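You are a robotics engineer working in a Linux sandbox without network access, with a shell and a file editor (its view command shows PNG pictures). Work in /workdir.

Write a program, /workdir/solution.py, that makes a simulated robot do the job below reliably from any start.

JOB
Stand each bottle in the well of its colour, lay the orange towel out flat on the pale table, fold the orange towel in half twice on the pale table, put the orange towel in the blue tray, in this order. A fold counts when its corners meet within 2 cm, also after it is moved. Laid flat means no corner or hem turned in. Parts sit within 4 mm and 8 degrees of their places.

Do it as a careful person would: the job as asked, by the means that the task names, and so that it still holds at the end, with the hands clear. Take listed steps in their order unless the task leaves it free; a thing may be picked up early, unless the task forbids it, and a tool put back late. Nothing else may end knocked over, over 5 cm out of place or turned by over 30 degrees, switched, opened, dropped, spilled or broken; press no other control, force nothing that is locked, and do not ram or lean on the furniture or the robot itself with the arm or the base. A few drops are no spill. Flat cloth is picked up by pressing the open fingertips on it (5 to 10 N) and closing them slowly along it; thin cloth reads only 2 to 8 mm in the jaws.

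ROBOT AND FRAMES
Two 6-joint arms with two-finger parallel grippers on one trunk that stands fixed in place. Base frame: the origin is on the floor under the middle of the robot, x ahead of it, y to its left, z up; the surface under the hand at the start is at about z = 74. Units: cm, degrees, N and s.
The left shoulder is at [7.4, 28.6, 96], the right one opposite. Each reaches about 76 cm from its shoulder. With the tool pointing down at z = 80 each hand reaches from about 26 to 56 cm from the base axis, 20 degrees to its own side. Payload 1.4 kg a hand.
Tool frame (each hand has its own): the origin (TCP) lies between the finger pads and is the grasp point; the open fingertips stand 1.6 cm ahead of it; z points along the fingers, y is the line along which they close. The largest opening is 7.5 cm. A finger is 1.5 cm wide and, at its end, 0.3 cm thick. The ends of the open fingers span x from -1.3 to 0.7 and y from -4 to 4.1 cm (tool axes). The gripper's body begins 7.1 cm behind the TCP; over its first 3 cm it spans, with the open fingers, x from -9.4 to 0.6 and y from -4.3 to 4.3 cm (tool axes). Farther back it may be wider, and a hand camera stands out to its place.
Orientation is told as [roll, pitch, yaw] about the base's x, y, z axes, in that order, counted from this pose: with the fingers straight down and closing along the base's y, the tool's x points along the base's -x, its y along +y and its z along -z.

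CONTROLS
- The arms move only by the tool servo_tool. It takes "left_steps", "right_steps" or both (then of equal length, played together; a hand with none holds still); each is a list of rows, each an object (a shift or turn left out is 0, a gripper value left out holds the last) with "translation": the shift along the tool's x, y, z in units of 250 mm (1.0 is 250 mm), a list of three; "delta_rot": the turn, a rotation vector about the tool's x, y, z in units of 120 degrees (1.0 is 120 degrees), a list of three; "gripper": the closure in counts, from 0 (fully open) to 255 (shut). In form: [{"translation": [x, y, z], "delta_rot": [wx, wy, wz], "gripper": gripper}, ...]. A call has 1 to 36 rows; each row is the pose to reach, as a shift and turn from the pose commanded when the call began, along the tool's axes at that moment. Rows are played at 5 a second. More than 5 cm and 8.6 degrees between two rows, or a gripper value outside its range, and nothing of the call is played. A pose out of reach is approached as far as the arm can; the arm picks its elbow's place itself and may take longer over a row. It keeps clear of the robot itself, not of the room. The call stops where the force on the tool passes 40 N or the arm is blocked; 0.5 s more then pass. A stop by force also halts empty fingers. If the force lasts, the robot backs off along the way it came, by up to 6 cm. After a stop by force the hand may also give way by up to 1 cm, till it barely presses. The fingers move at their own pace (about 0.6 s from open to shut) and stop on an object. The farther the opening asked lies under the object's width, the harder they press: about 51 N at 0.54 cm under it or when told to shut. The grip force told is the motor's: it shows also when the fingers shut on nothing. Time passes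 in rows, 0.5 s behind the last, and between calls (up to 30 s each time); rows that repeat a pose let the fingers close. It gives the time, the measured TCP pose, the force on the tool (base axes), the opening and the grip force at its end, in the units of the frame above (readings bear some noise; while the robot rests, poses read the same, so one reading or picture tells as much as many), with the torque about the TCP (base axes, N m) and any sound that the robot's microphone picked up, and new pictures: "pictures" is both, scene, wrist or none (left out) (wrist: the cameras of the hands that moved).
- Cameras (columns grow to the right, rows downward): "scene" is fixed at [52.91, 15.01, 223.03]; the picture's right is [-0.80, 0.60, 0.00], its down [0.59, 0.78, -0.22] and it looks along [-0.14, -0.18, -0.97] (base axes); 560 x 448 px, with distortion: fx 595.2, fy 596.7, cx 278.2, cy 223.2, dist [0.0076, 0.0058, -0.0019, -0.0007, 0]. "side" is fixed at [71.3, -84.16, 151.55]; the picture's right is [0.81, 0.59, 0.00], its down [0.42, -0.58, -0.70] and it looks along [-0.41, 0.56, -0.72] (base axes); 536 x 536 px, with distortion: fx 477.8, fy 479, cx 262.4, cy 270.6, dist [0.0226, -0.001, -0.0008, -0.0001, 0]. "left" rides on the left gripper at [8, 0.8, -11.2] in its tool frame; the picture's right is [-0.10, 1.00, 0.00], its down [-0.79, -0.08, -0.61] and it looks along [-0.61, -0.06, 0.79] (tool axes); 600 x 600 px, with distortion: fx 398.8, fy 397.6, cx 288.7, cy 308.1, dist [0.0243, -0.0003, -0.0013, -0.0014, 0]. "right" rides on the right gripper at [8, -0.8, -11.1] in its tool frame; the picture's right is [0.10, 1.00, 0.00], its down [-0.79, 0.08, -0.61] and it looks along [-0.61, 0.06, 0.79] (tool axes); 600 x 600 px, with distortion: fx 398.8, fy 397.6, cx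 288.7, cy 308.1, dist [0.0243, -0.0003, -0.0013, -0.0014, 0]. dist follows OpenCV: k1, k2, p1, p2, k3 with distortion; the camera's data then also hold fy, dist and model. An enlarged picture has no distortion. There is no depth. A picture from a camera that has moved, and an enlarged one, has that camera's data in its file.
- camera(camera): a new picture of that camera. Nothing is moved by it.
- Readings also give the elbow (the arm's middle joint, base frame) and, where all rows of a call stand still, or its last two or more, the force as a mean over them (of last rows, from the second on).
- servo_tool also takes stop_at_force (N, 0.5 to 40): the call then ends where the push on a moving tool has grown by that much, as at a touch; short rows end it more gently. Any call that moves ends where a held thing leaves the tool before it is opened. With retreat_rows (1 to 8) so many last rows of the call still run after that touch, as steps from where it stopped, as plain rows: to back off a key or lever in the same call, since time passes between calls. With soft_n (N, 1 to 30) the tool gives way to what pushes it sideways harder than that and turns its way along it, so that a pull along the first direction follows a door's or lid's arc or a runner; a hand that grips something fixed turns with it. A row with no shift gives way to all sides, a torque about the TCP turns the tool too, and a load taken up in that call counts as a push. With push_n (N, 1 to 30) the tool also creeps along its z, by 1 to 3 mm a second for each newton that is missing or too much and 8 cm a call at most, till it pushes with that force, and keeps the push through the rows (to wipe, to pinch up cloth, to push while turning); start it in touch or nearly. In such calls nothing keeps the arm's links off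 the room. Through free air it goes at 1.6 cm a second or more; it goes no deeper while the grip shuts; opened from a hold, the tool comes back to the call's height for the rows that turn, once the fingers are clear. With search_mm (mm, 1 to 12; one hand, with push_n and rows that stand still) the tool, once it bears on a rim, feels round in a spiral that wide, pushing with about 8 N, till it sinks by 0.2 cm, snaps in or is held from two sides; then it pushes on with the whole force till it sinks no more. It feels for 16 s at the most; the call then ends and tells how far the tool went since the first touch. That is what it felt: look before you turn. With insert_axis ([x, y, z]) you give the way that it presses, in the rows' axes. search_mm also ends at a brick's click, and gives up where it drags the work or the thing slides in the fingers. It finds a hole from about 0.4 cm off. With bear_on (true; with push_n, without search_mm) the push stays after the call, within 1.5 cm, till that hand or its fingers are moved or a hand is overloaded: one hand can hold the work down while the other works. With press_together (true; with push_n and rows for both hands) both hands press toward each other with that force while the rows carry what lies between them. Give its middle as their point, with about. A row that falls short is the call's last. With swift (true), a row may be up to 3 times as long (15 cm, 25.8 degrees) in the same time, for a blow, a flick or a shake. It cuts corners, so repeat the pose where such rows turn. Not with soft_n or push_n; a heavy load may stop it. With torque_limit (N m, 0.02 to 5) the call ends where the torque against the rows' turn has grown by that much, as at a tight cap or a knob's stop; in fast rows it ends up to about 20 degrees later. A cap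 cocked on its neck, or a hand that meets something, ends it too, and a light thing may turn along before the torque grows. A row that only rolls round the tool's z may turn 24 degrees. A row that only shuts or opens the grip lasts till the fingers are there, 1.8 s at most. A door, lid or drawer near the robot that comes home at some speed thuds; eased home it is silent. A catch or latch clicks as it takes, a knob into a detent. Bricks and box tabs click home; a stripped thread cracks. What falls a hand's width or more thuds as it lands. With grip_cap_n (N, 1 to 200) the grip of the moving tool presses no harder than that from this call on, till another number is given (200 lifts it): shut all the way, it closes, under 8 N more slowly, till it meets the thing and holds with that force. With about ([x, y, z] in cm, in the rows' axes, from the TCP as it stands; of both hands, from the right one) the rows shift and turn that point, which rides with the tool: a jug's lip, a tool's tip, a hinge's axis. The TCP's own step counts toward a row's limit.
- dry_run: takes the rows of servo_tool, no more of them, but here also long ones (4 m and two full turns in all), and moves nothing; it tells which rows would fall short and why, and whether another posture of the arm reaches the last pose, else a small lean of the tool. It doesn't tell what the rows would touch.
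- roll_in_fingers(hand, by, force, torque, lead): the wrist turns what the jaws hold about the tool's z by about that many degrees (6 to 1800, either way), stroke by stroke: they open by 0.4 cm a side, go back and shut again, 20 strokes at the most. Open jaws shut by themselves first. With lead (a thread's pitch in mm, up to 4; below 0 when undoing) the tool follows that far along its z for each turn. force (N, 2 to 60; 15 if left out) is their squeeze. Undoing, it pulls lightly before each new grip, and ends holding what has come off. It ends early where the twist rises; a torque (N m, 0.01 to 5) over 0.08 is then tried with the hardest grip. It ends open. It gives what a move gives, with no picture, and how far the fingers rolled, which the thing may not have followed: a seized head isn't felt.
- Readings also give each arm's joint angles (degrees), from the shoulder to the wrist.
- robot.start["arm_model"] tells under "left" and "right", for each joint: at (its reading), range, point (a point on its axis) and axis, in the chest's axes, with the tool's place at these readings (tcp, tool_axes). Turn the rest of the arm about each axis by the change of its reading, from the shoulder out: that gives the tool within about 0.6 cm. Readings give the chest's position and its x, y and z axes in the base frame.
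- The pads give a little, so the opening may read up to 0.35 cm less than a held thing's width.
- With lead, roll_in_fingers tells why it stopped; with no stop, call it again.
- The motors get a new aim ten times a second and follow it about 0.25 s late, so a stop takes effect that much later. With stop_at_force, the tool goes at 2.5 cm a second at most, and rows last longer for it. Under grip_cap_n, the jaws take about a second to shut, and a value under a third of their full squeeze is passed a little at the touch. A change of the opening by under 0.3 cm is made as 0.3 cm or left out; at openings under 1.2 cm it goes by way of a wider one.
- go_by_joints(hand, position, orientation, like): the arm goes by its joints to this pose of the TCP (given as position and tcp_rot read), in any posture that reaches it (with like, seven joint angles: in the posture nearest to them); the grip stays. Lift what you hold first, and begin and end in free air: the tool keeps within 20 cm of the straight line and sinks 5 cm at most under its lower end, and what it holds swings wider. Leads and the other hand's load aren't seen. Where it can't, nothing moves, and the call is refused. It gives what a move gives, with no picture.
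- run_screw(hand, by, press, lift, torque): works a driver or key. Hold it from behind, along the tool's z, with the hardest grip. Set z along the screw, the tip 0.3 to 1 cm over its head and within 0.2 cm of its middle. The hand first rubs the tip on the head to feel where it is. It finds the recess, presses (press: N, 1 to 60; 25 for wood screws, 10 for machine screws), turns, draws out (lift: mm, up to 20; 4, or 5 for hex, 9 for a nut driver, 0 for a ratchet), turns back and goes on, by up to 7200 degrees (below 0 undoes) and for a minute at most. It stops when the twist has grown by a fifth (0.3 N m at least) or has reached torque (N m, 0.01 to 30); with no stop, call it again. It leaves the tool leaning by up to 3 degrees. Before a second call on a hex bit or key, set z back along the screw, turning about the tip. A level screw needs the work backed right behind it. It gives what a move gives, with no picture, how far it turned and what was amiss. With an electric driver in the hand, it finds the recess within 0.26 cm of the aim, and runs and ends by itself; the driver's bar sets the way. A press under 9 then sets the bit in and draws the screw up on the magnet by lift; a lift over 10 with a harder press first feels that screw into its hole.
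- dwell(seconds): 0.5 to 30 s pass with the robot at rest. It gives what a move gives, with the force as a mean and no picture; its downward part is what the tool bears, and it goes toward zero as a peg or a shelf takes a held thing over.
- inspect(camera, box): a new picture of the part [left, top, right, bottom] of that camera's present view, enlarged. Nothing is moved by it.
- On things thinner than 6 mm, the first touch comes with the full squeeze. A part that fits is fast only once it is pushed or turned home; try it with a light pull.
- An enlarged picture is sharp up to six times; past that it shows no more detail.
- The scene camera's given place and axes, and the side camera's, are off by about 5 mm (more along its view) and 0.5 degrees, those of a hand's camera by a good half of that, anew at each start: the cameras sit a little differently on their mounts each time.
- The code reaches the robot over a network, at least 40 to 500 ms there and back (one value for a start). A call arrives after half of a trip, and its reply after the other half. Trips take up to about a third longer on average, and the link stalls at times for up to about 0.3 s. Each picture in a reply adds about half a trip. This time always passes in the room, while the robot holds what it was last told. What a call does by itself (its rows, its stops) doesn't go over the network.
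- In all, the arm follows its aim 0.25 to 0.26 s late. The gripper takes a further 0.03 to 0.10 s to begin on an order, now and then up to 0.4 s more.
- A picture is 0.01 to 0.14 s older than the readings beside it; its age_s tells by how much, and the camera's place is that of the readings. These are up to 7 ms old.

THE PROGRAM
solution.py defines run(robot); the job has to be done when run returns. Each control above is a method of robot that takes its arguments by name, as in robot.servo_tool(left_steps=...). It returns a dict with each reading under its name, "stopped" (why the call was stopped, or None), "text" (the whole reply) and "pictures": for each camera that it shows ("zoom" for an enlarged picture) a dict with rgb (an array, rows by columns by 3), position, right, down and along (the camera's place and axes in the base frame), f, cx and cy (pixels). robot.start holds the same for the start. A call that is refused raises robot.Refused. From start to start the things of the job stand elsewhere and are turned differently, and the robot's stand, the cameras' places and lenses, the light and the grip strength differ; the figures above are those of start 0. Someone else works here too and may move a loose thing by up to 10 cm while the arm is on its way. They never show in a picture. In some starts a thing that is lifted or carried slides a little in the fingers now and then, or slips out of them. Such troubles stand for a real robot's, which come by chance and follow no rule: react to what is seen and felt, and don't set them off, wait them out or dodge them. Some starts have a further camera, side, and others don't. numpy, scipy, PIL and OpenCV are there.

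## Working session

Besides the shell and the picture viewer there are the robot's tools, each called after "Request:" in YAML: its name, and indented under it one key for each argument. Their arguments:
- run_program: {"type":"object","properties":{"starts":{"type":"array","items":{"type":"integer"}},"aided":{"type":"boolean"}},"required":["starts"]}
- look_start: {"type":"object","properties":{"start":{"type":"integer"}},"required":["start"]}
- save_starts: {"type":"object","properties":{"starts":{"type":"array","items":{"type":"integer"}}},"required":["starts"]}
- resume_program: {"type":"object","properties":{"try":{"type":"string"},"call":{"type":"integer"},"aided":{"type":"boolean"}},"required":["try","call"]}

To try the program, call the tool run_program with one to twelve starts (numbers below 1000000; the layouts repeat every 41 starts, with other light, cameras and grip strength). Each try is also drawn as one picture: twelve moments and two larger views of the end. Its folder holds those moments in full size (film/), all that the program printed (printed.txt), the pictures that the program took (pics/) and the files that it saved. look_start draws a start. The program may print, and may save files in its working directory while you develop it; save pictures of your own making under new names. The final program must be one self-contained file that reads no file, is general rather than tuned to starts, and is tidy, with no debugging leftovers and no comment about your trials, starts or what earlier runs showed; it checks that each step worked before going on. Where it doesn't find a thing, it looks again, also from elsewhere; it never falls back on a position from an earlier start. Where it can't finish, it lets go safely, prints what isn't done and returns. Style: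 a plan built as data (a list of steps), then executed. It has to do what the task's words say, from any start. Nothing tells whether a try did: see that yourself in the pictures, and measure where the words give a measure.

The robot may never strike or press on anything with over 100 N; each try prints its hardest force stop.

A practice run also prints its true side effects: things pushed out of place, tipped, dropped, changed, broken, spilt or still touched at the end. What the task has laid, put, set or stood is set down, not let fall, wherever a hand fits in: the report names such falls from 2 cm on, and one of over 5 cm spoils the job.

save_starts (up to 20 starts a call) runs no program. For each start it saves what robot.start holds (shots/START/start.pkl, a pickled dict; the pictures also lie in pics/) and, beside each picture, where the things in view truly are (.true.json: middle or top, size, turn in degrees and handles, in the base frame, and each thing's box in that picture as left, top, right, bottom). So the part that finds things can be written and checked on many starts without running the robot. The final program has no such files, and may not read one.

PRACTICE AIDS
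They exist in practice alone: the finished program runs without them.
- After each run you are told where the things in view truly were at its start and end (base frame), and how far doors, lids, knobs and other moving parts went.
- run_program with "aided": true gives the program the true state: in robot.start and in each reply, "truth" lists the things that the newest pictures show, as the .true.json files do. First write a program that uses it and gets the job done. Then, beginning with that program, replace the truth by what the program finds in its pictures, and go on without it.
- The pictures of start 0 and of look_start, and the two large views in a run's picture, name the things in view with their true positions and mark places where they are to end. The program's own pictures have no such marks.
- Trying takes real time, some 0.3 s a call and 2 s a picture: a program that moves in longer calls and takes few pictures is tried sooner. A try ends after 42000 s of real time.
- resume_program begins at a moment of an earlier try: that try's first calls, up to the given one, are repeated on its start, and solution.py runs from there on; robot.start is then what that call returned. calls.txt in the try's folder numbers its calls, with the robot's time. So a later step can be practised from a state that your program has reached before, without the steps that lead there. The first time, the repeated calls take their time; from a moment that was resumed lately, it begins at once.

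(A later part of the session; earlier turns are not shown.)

View /workdir/viz/a.jpg

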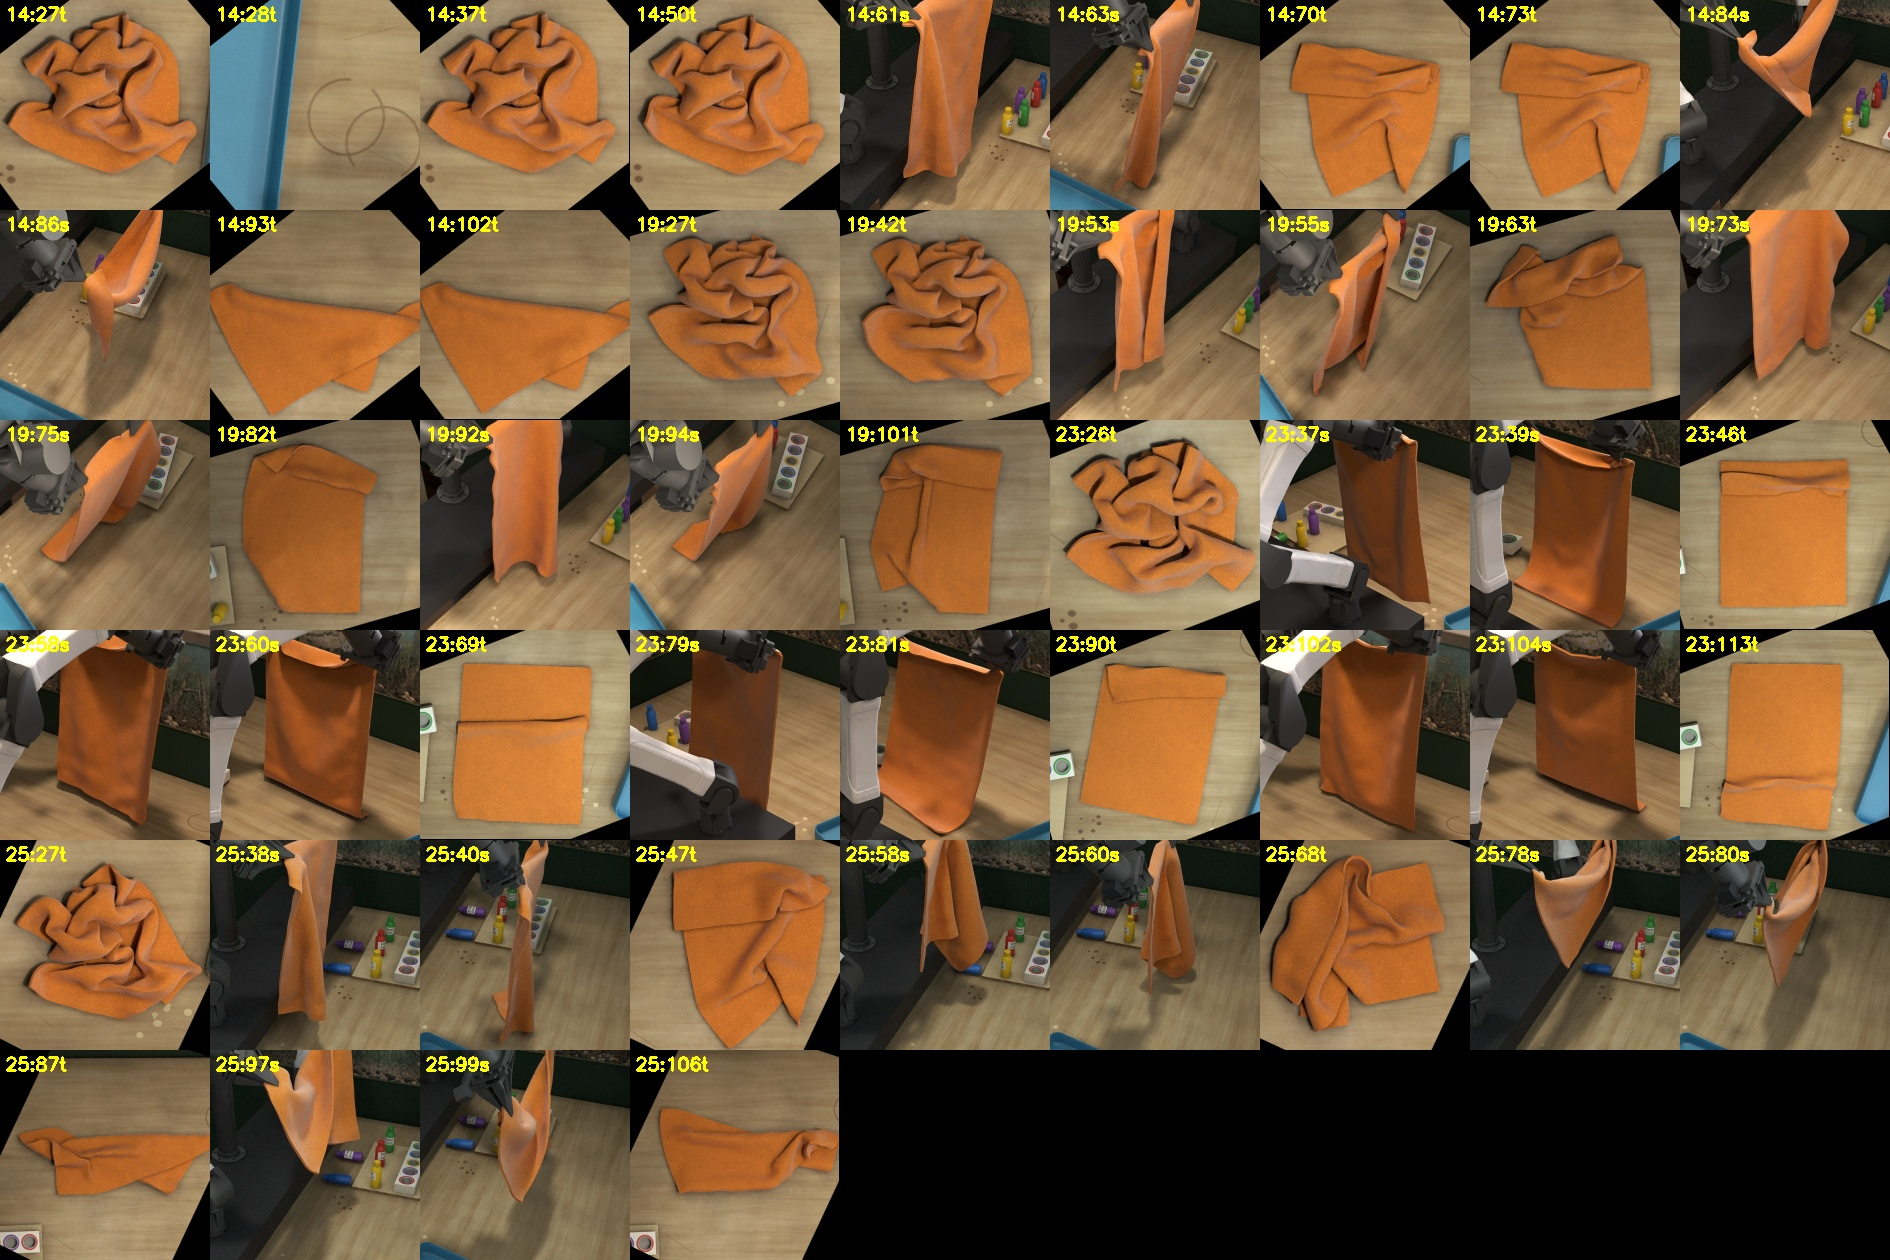

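```bash
cd /workdir
cat dev/v.py; cat src/p6_towel_see.py; for r in runs/038_* runs/039_*; do echo == $r; grep -E "shake out|span|push_n|TROUBLE|STEP" $r/log.txt | cut -c1-170 | sed 's/np.float64//g; s/array//g; s/{.push_n.*//' | head -9; done
```

```text
#!/usr/bin/env python3
# v.py run cols size first last [name]: views from views.pkl
import sys,glob,cv2
sys.path.insert(0,'/workdir/dev')
from common import *
def views(run):
    import sol
    out=[]
    with open(f'/workdir/runs/{run}/views.pkl','rb') as f:
        while True:
            try: d=pickle.load(f)
            except EOFError: break
            v=sol.View(cv2.imdecode(d['jpg'],1),d['K'],sol.Pose(*d['pose']));v.balance=d['balance'];v.n=d['n'];v.name=d['name'];v.truth=d['truth'];v.tools={h:sol.Pose(*p) for h,p in d['tools'].items()};v.openings=d['openings'];out.append(v)
    return out
if __name__=='__main__':
    a=sys.argv;V=[v for v in views(a[1]) if int(a[4])<=v.n<=int(a[5]) and (len(a)<7 or v.name in a[6:])]
    montage([v.rgb for v in V],int(a[2]),'/workdir/viz/a.jpg',[v.n for v in V],int(a[3]));print(len(V))
# ---------------------------------------------------------------- seeing the towel

TOWEL_LENGTH, TOWEL_WIDTH, LAYER = 44.8, 29.8, 0.6
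# Points of the outline, anticlockwise and a quarter of a cm apart, and which of them are truly
# the towel's edge rather than that of the picture or of an arm.
Outline = namedtuple("Outline", "points sure")
# inward halves the corner; flaw is near 0 where it is square and sharp, with straight sides.
Corner = namedtuple("Corner", "point inward angle flaw")
# Corners and sides run anticlockwise from the near left; ragged is the outline's distance from them.
Sheet = namedtuple("Sheet", "pose corners sides ragged")


def find_towel(view, hidden, height=LAYER):
    """The towel's outline in a view; hidden tells which points of the table cannot be seen."""
    orange = coloured(view, "orange")
    parts = patches(morph(mask_from_above(view, orange, TABLE), cv2.MORPH_OPEN, 3), 900)
    if not parts:
        raise Trouble("the orange towel is not in sight")
    extent = TABLE.point(np.argwhere(parts[0]))
    grid = Grid(extent.min(0) - 5, extent.max(0) + 5, 0.08)
    mask = morph(mask_from_above(view, orange, grid, TABLE_Z + 0.7 * height), cv2.MORPH_OPEN, 2)
    contours = cv2.findContours(mask.astype(np.uint8), cv2.RETR_EXTERNAL, cv2.CHAIN_APPROX_NONE)[0]
    points = smoothed(grid.point(max(contours, key=cv2.contourArea)[:, 0, ::-1]), 2)
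    along = np.r_[0, np.cumsum(norm(np.diff(points, axis=0)))]
    points = np.stack([np.interp(np.arange(0, along[-1], 0.25), along, v) for v in points.T], -1)
    beside = points + 0.7 * unit(np.cross(np.roll(points, -2, 0) - np.roll(points, 2, 0), UP))
    on_wood = minimum_filter1d(sample(wooden(view), view.pixel(beside)), 7, mode="wrap") > 0.9
    return Outline(points, view.shows(points, 4) & (on_wood | ~hidden(points)))


def smoothed(loop, sigma):
    return gaussian_filter1d(loop, sigma, axis=0, mode="wrap")


def area_within(points):
    return np.cross(points, np.roll(points, -1, 0))[:, 2].sum() / 2


def find_corners(outline):
    """All places where the outline juts out."""
    loop = smoothed(outline.points, 1.2)
    near, middle, far = (np.array([np.roll(loop, -k, 0), np.roll(loop, k, 0)]) for k in (4, 10, 16))
    sides = unit(far - near)
    angle = (bearing(sides[1]) - bearing(sides[0])) % 360
    bent = norm(np.cross(middle - near, sides)).sum(0)
    blunt = norm(np.cross(outline.points - near, sides)).sum(0)
    flaw = ((angle - 88) / 15) ** 2 + (bent / 0.2) ** 2 + (np.maximum(blunt - 0.25, 0) / 0.3) ** 2
    jut = (bearing(middle[1] - loop) - bearing(middle[0] - loop)) % 360
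    peaks = ((jut == minimum_filter1d(jut, 21, mode="wrap")) & (jut < 155)
             & minimum_filter1d(outline.sure, 17, mode="wrap"))
    inward = unit(np.cross(UP, middle[0] - middle[1]))
    return [Corner(outline.points[k], inward[k], angle[k], flaw[k]) for k in np.flatnonzero(peaks)]


def edge_between(left, right):
    """A frame in the middle of an edge, with its y toward the left end."""
    return frame(at_height((left + right) / 2, TABLE_Z), bearing(left - right) - 90)


def fit_sheet(outline):
    """The four-sided figure that is nearest to an outline."""
    facing = (cv2.minAreaRect(outline.points[:, :2].astype(np.float32))[2] + 45) % 90 - 45
    corners = outline.points[(outline.points @ heading(facing + 135 + 90 * np.arange(4)).T).argmax(0)]
    sides = np.roll(corners, -1, 0) - corners
    inside = np.cross(unit(sides), outline.points[:, None] - corners)[..., 2].min(1)
    facing = bearing(sides[1] - sides[3] + np.cross(UP, sides[0] - sides[2]))
    return Sheet(frame(corners.mean(0), facing), corners, norm(sides), abs(inside).max())


def find_far_edge(outline, near, width):
    """The frame of the edge that stays on the table while the one at near is lifted."""
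    points = outline.points[outline.sure]
    points = points[local(near, points)[:, 0] > 12]
    if len(points) < 40:
        raise Trouble("the towel's far edge is not in sight")
    guess = Pose(placed(near, [np.percentile(local(near, points)[:, 0], 85), 0, 0]), near.R)
    points = points[local(guess, points)[:, 0] > -9]
    spread = np.array([5, 2, 0, 0, 0, 8])

    def misses(values):
        seen = local(moved(guess, values * spread), points)
        return np.r_[np.maximum(seen[:, 0], abs(seen[:, 1]) - width / 2) / 0.3, values]

    return moved(guess, spread * least_squares(misses, np.zeros(6), loss="soft_l1").x)


def find_crease(outline, far, width, depth):
    """How much farther than depth a crease lies from the far edge, at its left and right end."""
    x, y = local(far, outline.points[outline.sure])[:, :2].T
    along = (abs(x + depth + 0.7) < 3) & (abs(y) < width / 2 - 2)
    if along.sum() < 16:
        return None

    def misses(line):
        return np.r_[(x + depth + line[0] + line[1] * y)[along] / 0.3, line[1] / 0.02]

    middle, slope = least_squares(misses, [0.7, 0], loss="soft_l1").x
    dbg("crease", along.sum(), middle + slope * width * np.array([0.5, -0.5]))  #dbg
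    return middle + slope * width * np.array([0.5, -0.5])


== runs/038_start10
[26 28s] STEP lay the towel out flat 1
[26 28s] shake out [(([29.2 , -5.43, 74.  ]), 5), (([ 28.09, -28.4 ,  74.  ]), 2)] 0.0
[30 44s]    mv l tip [29.57 -9.45 74.46] err [-0.37  0.5  -0.75] 1.4 F [-0.6  3.7  7.7] w 0.29 
[31 48s]    mv r tip [ 31.5  -26.99  74.57] err [-0.92 -0.05 -0.61] 1.95 F [-4.1 -2.   7.6] w 0.61 
[36 56s] span 25.4
[47 75s] STEP lay the towel out flat 2
[53 86s]    mv l tip [28.95  3.85 74.61] err [-0.7   0.55 -0.01] 1.68 F [-3.6  1.7  8. ] w 0.58 
[54 90s]    mv r tip [ 27.28 -20.53  74.42] err [-0.59  0.23 -0.16] 1.57 F [-2.6 -1.7  7.8] w 0.7 
[68 114s] STEP lay the towel out flat 3
== runs/038_start14
[27 34s] STEP make room for the towel 1
[37 48s] STEP lay the towel out flat 1
[37 48s] shake out [(([39.1 , -2.31, 74.  ]), 6), (([ 33.57, -25.32,  74.  ]), 13)] 0.23
[41 57s]    mv l tip [39.96 -6.04 74.81] err [ 0.08  0.81 -0.42] 0.92 F [-2.6  4.8  8.4] w 0.27 
[42 61s]    mv r tip [ 37.38 -24.39  74.47] err [-0.58 -0.21 -0.78] 1.6 F [-1.8 -1.8  5.7] w 0.0 
[43 62s] TROUBLE stopped in row 3 (right hand): the held thing left the tool; the commanded pose is now the measured one
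[51 71s] STEP lay the towel out flat 2
[51 71s] shake out [(([42.45, -4.89, 74.  ]), 2), (([ 33.16, -24.66,  74.  ]), 17)] 1.17
[55 80s]    mv l tip [38.85 -8.12 74.86] err [ 0.81  0.16 -0.45] 2.22 F [2.1 1.4 7.8] w 0.62 
== runs/038_start19
[27 33s] STEP lay the towel out flat 1
[27 33s] shake out [(([38.17,  4.43, 74.  ]), 2), (([ 26.6 , -16.31,  74.  ]), 0)] 0.04
[31 44s]    mv l tip [36.52  0.67 74.3 ] err [-0.3   0.63 -0.9 ] 0.86 F [-0.3  3.9  7.5] w 0.27 
[32 47s]    mv r tip [ 30.51 -16.95  74.69] err [-0.68 -0.31 -0.48] 0.98 F [-3.   1.6  8.9] w 0.0 
[33 48s] TROUBLE the right hand holds no cloth
[42 60s] STEP lay the towel out flat 2
[42 60s] shake out [(([37.16,  3.45, 74.  ]), 7), (([ 26.69, -16.64,  74.  ]), 3)] 0.32
[46 70s]    mv l tip [35.83 -1.37 74.32] err [ 0.4   0.47 -0.88] 1.35 F [0.2 3.6 8.7] w 0.29 
[47 73s]    mv r tip [ 31.61 -16.    74.41] err [-0.72  0.32 -0.88] 1.93 F [-2.6 -1.1  4.8] w 0.86 
== runs/038_start7
[26 30s] STEP lay the towel out flat 1
[26 30s] shake out [(([41.19, -0.08, 74.  ]), 6), (([ 31.2 , -21.96,  74.  ]), 1)] 0.23
[30 47s]    mv l tip [40.26 -4.14 74.18] err [ 0.27  0.37 -1.05] 1.19 F [-1.2  4.3  7. ] w 0.28 
[31 50s]    mv r tip [ 35.27 -20.96  74.35] err [-0.43  0.01 -0.84] 1.19 F [-2.9 -0.7  7.8] w 0.22 
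[36 60s] span 25.14
[46 77s] STEP lay the towel out flat 2
[52 89s]    mv l tip [29.33  2.61 74.25] err [-0.56  0.63 -0.38] 1.67 F [-2.6  1.8  6. ] w 0.7 
[53 92s]    mv r tip [ 26.89 -21.44  74.55] err [-0.71  0.29 -0.02] 1.84 F [-2.1 -1.5  7.4] w 0.43 
[67 118s] STEP lay the towel out flat 3
== runs/039_start10
[26 29s] STEP lay the towel out flat 1
[26 29s] shake out [(([30.03, -9.94, 74.6 ]), -79), (([ 32.31, -27.14,  74.6 ]), 18)] 0.03
[30 46s]    mv l tip [29.5  -9.4  74.36] err [-0.38  0.54 -0.25] 1.46 F [-2.2  5.   5.9] w 0.29 
[31 50s]    mv r tip [ 31.38 -27.05  74.54] err [-0.86 -0.02 -0.04] 1.65 F [-2.5 -3.2  8.4] w 0.67 
[34 58s] span 25.92
[47 81s] STEP lay the towel out flat 2
[53 93s]    mv l tip [36.54  3.33 74.24] err [-0.46  0.36 -0.39] 1.68 F [-3.1  2.1  7.2] w 0.67 
[54 97s]    mv r tip [ 34.29 -21.13  74.17] err [-0.75  0.07 -0.42] 1.62 F [-4.2 -2.8  8.8] w 0.26 
[70 122s] STEP lay the towel out flat 3
== runs/039_start14
[27 35s] STEP make room for the towel 1
[37 49s] STEP lay the towel out flat 1
[37 49s] shake out [(([39.69, -6.7 , 74.6 ]), -81), (([ 37.94, -24.32,  74.6 ]), 13)] 0.23
[41 61s]    mv l tip [39.88 -6.08 74.86] err [-0.03  0.58  0.23] 0.95 F [-0.9  3.6  8.8] w 0.26 
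[42 64s]    mv r tip [ 37.11 -24.83  74.59] err [-0.8  -0.39 -0.03] 0.82 F [-2.9 -0.2  6.8] w 1.57 
[43 65s]    mv r tip [ 37.26 -24.78  74.55] err [ 0.17  0.06 -0.01] 0.6 F [-1.5  0.8  8. ] w 0.66 
[44 67s] TROUBLE out of reach
[50 75s] STEP lay the towel out flat 2
[50 75s] shake out [(([40.17, -8.49, 74.6 ]), -80), (([ 38.19, -24.18,  74.6 ]), 23)] 0.52
== runs/039_start19
[27 34s] STEP lay the towel out flat 1
[27 34s] shake out [(([36.77,  0.12, 74.6 ]), -108), (([ 30.9 , -16.71,  74.6 ]), -7)] 0.02
[31 46s]    mv l tip [36.46  0.67 74.53] err [-0.2   0.5  -0.06] 1.19 F [2.  1.7 7.7] w 0.27 
[32 50s]    mv r tip [ 30.21 -17.33  74.78] err [-0.67 -0.51  0.23] 1.27 F [-3.2  0.9  7.3] w 0.0 
[33 51s] TROUBLE the right hand holds no cloth
[42 62s] STEP lay the towel out flat 2
[42 62s] shake out [(([35.79, -1.28, 74.6 ]), -111), (([ 31.67, -16.62,  74.6 ]), 0)] 0.31
[46 72s]    mv l tip [35.76 -0.8  74.52] err [ 0.08  0.42 -0.07] 1.04 F [0.2 3.4 7.9] w 0.27 
[47 76s]    mv r tip [ 31.09 -15.67  74.52] err [-0.59  0.47 -0.19] 2.08 F [-2.4  0.2  4.1] w 0.79 
== runs/039_start23
[26 33s] STEP lay the towel out flat 1
[26 33s] shake out [(([ 41.3 , -10.99,  74.6 ]), -87), (([ 40.75, -27.97,  74.6 ]), 3)] 1.15
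[30 50s]    mv l tip [ 42.01 -10.7   74.73] err [ 0.34  0.25 -0.02] 1.29 F [-3.6  4.6  8.1] w 0.27 
[31 54s]    mv r tip [ 40.26 -26.95  75.03] err [-0.45  0.53  0.34] 2.31 F [-2.6 -1.2  6.1] w 0.65 
[34 62s] span 23.27
[46 84s] STEP lay the towel out flat 2
[52 98s]    mv l tip [ 38.31 -12.82  74.48] err [-0.7  -0.05 -0.3 ] 2.56 F [-4.7  4.4  6.7] w 0.53 
[53 102s]    mv r tip [ 39.32 -36.51  74.61] err [-0.34 -0.05 -0.03] 1.71 F [-3.  -1.5  6.6] w 0.26 
[69 131s] STEP lay the towel out flat 3
== runs/039_start25
[27 35s] STEP lay the towel out flat 1
[27 35s] shake out [(([27.31, -8.25, 74.6 ]), -81), (([ 28.01, -24.09,  74.6 ]), 91)] inf
[27 35s] shake out [(([28.11, -9.3 , 74.6 ]), -20), (([ 28.01, -24.09,  74.6 ]), 91)] inf
[27 35s] shake out [(([27.31, -8.25, 74.6 ]), -81), (([ 28.44, -22.57,  74.6 ]), 32)] 0.42
[31 45s]    mv l tip [26.23 -7.76 74.98] err [-0.61  0.55  0.28] 2.33 F [-2.   4.4  5.9] w 0.28 
[32 49s]    mv r tip [ 27.59 -22.62  74.28] err [-0.76 -0.15 -0.32] 1.72 F [-1.6 -2.5  9.2] w 0.78 
[35 55s] span 19.54
[47 76s] STEP lay the towel out flat 2
[47 76s] shake out [(([66.4 , -1.67, 74.6 ]), -130), (([42.03, -8.82, 74.6 ]), -7)] inf
== runs/039_start7
[26 32s] STEP lay the towel out flat 1
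[26 32s] shake out [(([39.94, -4.32, 74.6 ]), -105), (([ 35.66, -21.37,  74.6 ]), 6)] 0.23
[30 48s]    mv l tip [40.36 -3.89 74.23] err [ 0.22  0.46 -0.4 ] 1.38 F [ 2.9 -0.3  9.5] w 0.28 
[31 52s]    mv r tip [ 34.82 -21.25  74.38] err [-0.8  -0.02 -0.19] 2.0 F [-4.5 -2.1  7.3] w 0.58 
[34 61s] span 24.33
[47 84s] STEP lay the towel out flat 2
[53 96s]    mv l tip [38.13  0.28 74.2 ] err [-0.47  0.53 -0.44] 1.35 F [-3.8  3.2  6.9] w 0.54 
[54 99s]    mv r tip [ 35.95 -23.75  74.37] err [-0.67  0.09 -0.21] 1.91 F [-0.5 -2.   6.9] w 0.25 
[70 126s] STEP lay the towel out flat 3
```

```bash
cd /workdir && cat > dev/h5.py <<'E'
import sys,glob,os,re;sys.path.insert(0,'/workdir/dev');os.chdir('/tmp')
from v import *
import sol
I=[];N=[]
for run in sys.argv[1].split(','):
    v=[v for v in views(run) if v.name=='scene' and 26<=v.n<=27][-1]
    o=sol.find_towel(v,lambda p:p[:,0]<0)
    c=o.points.mean(0);g=sol.Grid.around(c,17,0.055)
    im=np.ascontiguousarray(v.from_above(v.rgb,g,74.6))
    px=lambda p:tuple(int(x) for x in g.cell(np.array(p))[::-1])
    t=v.truth['orange towel']
    for k,q in enumerate(t['own_corners']):
        p=v.point(v.pixel(np.array(q)),74.6);cv2.circle(im,px(p),5,[(255,0,0),(0,255,0),(0,0,255),(255,255,255)][k],2)
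    L=[l for l in open(f'/workdir/runs/{run}/log.txt')]
    for l in [l for l in L if 'push_n' in l][:2]:
        p=[float(x) for x in re.search(r'tip \[(.*?)\]',l)[1].split()];cv2.drawMarker(im,px(p),(0,255,255),0,14,2)
    I.append(im[::-1,::-1]);N.append(run+str([q[2] for q in t['own_corners']]))
montage(I,3,'/workdir/viz/a.jpg',N,620)
E
grep -n "class Grid" -A28 src/p1_base.py src/p3_calibrate.py src/p4_see.py | grep def; python3 dev/h5.py 039_start7,039_start10,039_start14,039_start19,039_start23,039_start25
```

```text
src/p1_base.py-269-    def __init__(self, low, high, step):
src/p1_base.py-274-    def around(cls, centre, radius, step):
src/p1_base.py-277-    def point(self, cells, z=TABLE_Z):
src/p1_base.py-280-    def points(self, z=TABLE_Z):
src/p1_base.py-283-    def corners(self, z=TABLE_Z):
src/p1_base.py-286-    def pixel(self, points):
src/p1_base.py-293-    def __init__(self, rgb, K, pose):Traceback (most recent call last):
  File "/workdir/dev/h5.py", line 13, in <module>
    p=v.point(v.pixel(np.array(q)),74.6);cv2.circle(im,px(p),5,[(255,0,0),(0,255,0),(0,0,255),(255,255,255)][k],2)
                                                       ~~^^^
  File "/workdir/dev/h5.py", line 10, in <lambda>
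    px=lambda p:tuple(int(x) for x in g.cell(np.array(p))[::-1])
                                      ^^^^^^
AttributeError: 'Grid' object has no attribute 'cell'
```

View /workdir/viz/a.jpg

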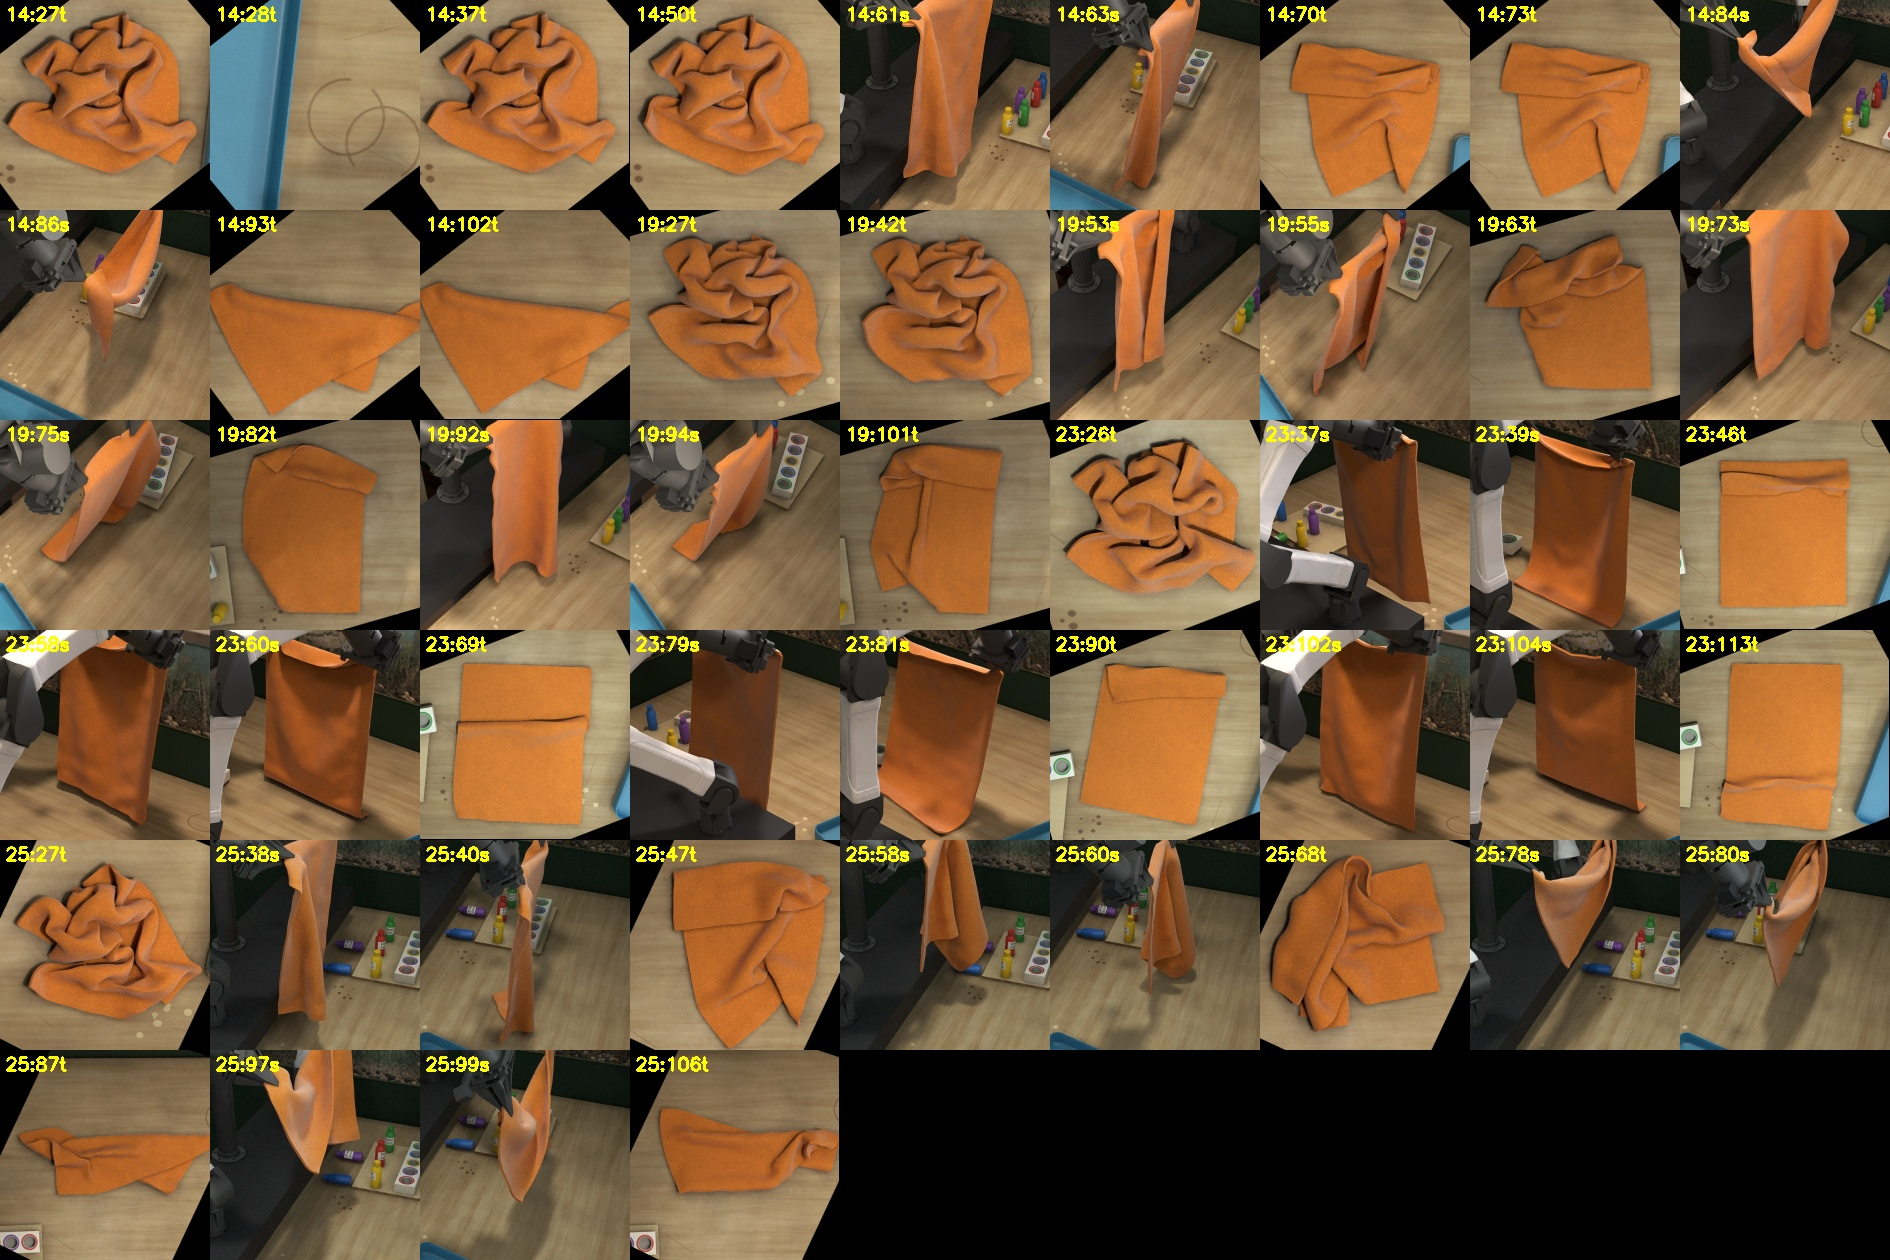

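```bash
cd /workdir && sed -n 265,330p src/p1_base.py; sed -i 's/g.cell(np.array(p))\[::-1\]/g.pixel(np.array(p))/' dev/h5.py; python3 dev/h5.py 039_start7,039_start10,039_start14,039_start19,039_start23,039_start25
```

```text
class Grid:
    """A level raster: its rows run along x and its columns along y."""

    def __init__(self, low, high, step):
        self.low, self.step = np.array(low[:2], float), step
        self.shape = tuple(np.ceil((np.array(high[:2]) - self.low) / step).astype(int))

    @classmethod
    def around(cls, centre, radius, step):
        return cls(np.asarray(centre) - radius, np.asarray(centre) + radius, step)

    def point(self, cells, z=TABLE_Z):
        return at_height(self.low + self.step * np.asarray(cells, float), z)

    def points(self, z=TABLE_Z):
        return self.point(np.moveaxis(np.indices(self.shape), 0, -1), z)

    def corners(self, z=TABLE_Z):
        return self.point(np.array([[0, 0], [0, 1], [1, 1], [1, 0]]) * self.shape, z)

    def pixel(self, points):
        return ((np.asarray(points)[..., :2] - self.low) / self.step)[..., ::-1]


class View:
    """A picture freed of distortion, with the pose of its camera."""

    def __init__(self, rgb, K, pose):
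        self.rgb, self.K, self.pose = rgb, K, pose
        self.balance = np.ones(3)

    @classmethod
    def of(cls, picture):
        K = np.array([[picture["f"], 0, picture["cx"]],
                      [0, picture.get("fy", picture["f"]), picture["cy"]], [0, 0, 1]], float)
        rgb = np.ascontiguousarray(picture["rgb"], np.uint8)
        if picture.get("dist") is not None:
            rgb = cv2.undistort(rgb, K, np.array(picture["dist"], float))
        axes = np.array([picture[k] for k in ("right", "down", "along")], float).T
        return cls(rgb, K, Pose(np.array(picture["position"], float), axes))

    def pixel(self, points):
        seen = local(self.pose, np.asarray(points, float)) @ self.K.T
        return seen[..., :2] / np.maximum(seen[..., 2:], 1e-3)

    def point(self, pixels, z):
        ray = at_height(pixels, 1) @ np.linalg.inv(self.K).T @ self.pose.R.T
        return self.pose.p + ray * (z - self.pose.p[2]) / np.minimum(ray[..., 2:], -1e-3)

    def table_points(self):
        return self.point(np.indices(self.rgb.shape[1::-1]).T, TABLE_Z)

    def shows(self, points, border=0):
        px = self.pixel(points)
        return np.all((px >= border) & (px < np.array(self.rgb.shape[1::-1]) - 1 - border), -1)

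    def from_above(self, image, grid, z=TABLE_Z):
        """The image, as it falls on a grid at height z."""
        H = self.K @ self.pose.R.T @ np.c_[[0, grid.step, 0], [grid.step, 0, 0],
                                           grid.point([0, 0], z) - self.pose.p]
        flat = cv2.warpPerspective(image, H, grid.shape[::-1],
                                   flags=cv2.INTER_LINEAR | cv2.WARP_INVERSE_MAP)
        rows, columns = np.ogrid[:grid.shape[0], :grid.shape[1]]
        flat[H[2, 0] * columns + H[2, 1] * rows + H[2, 2] < 1] = 0
        return flat
```

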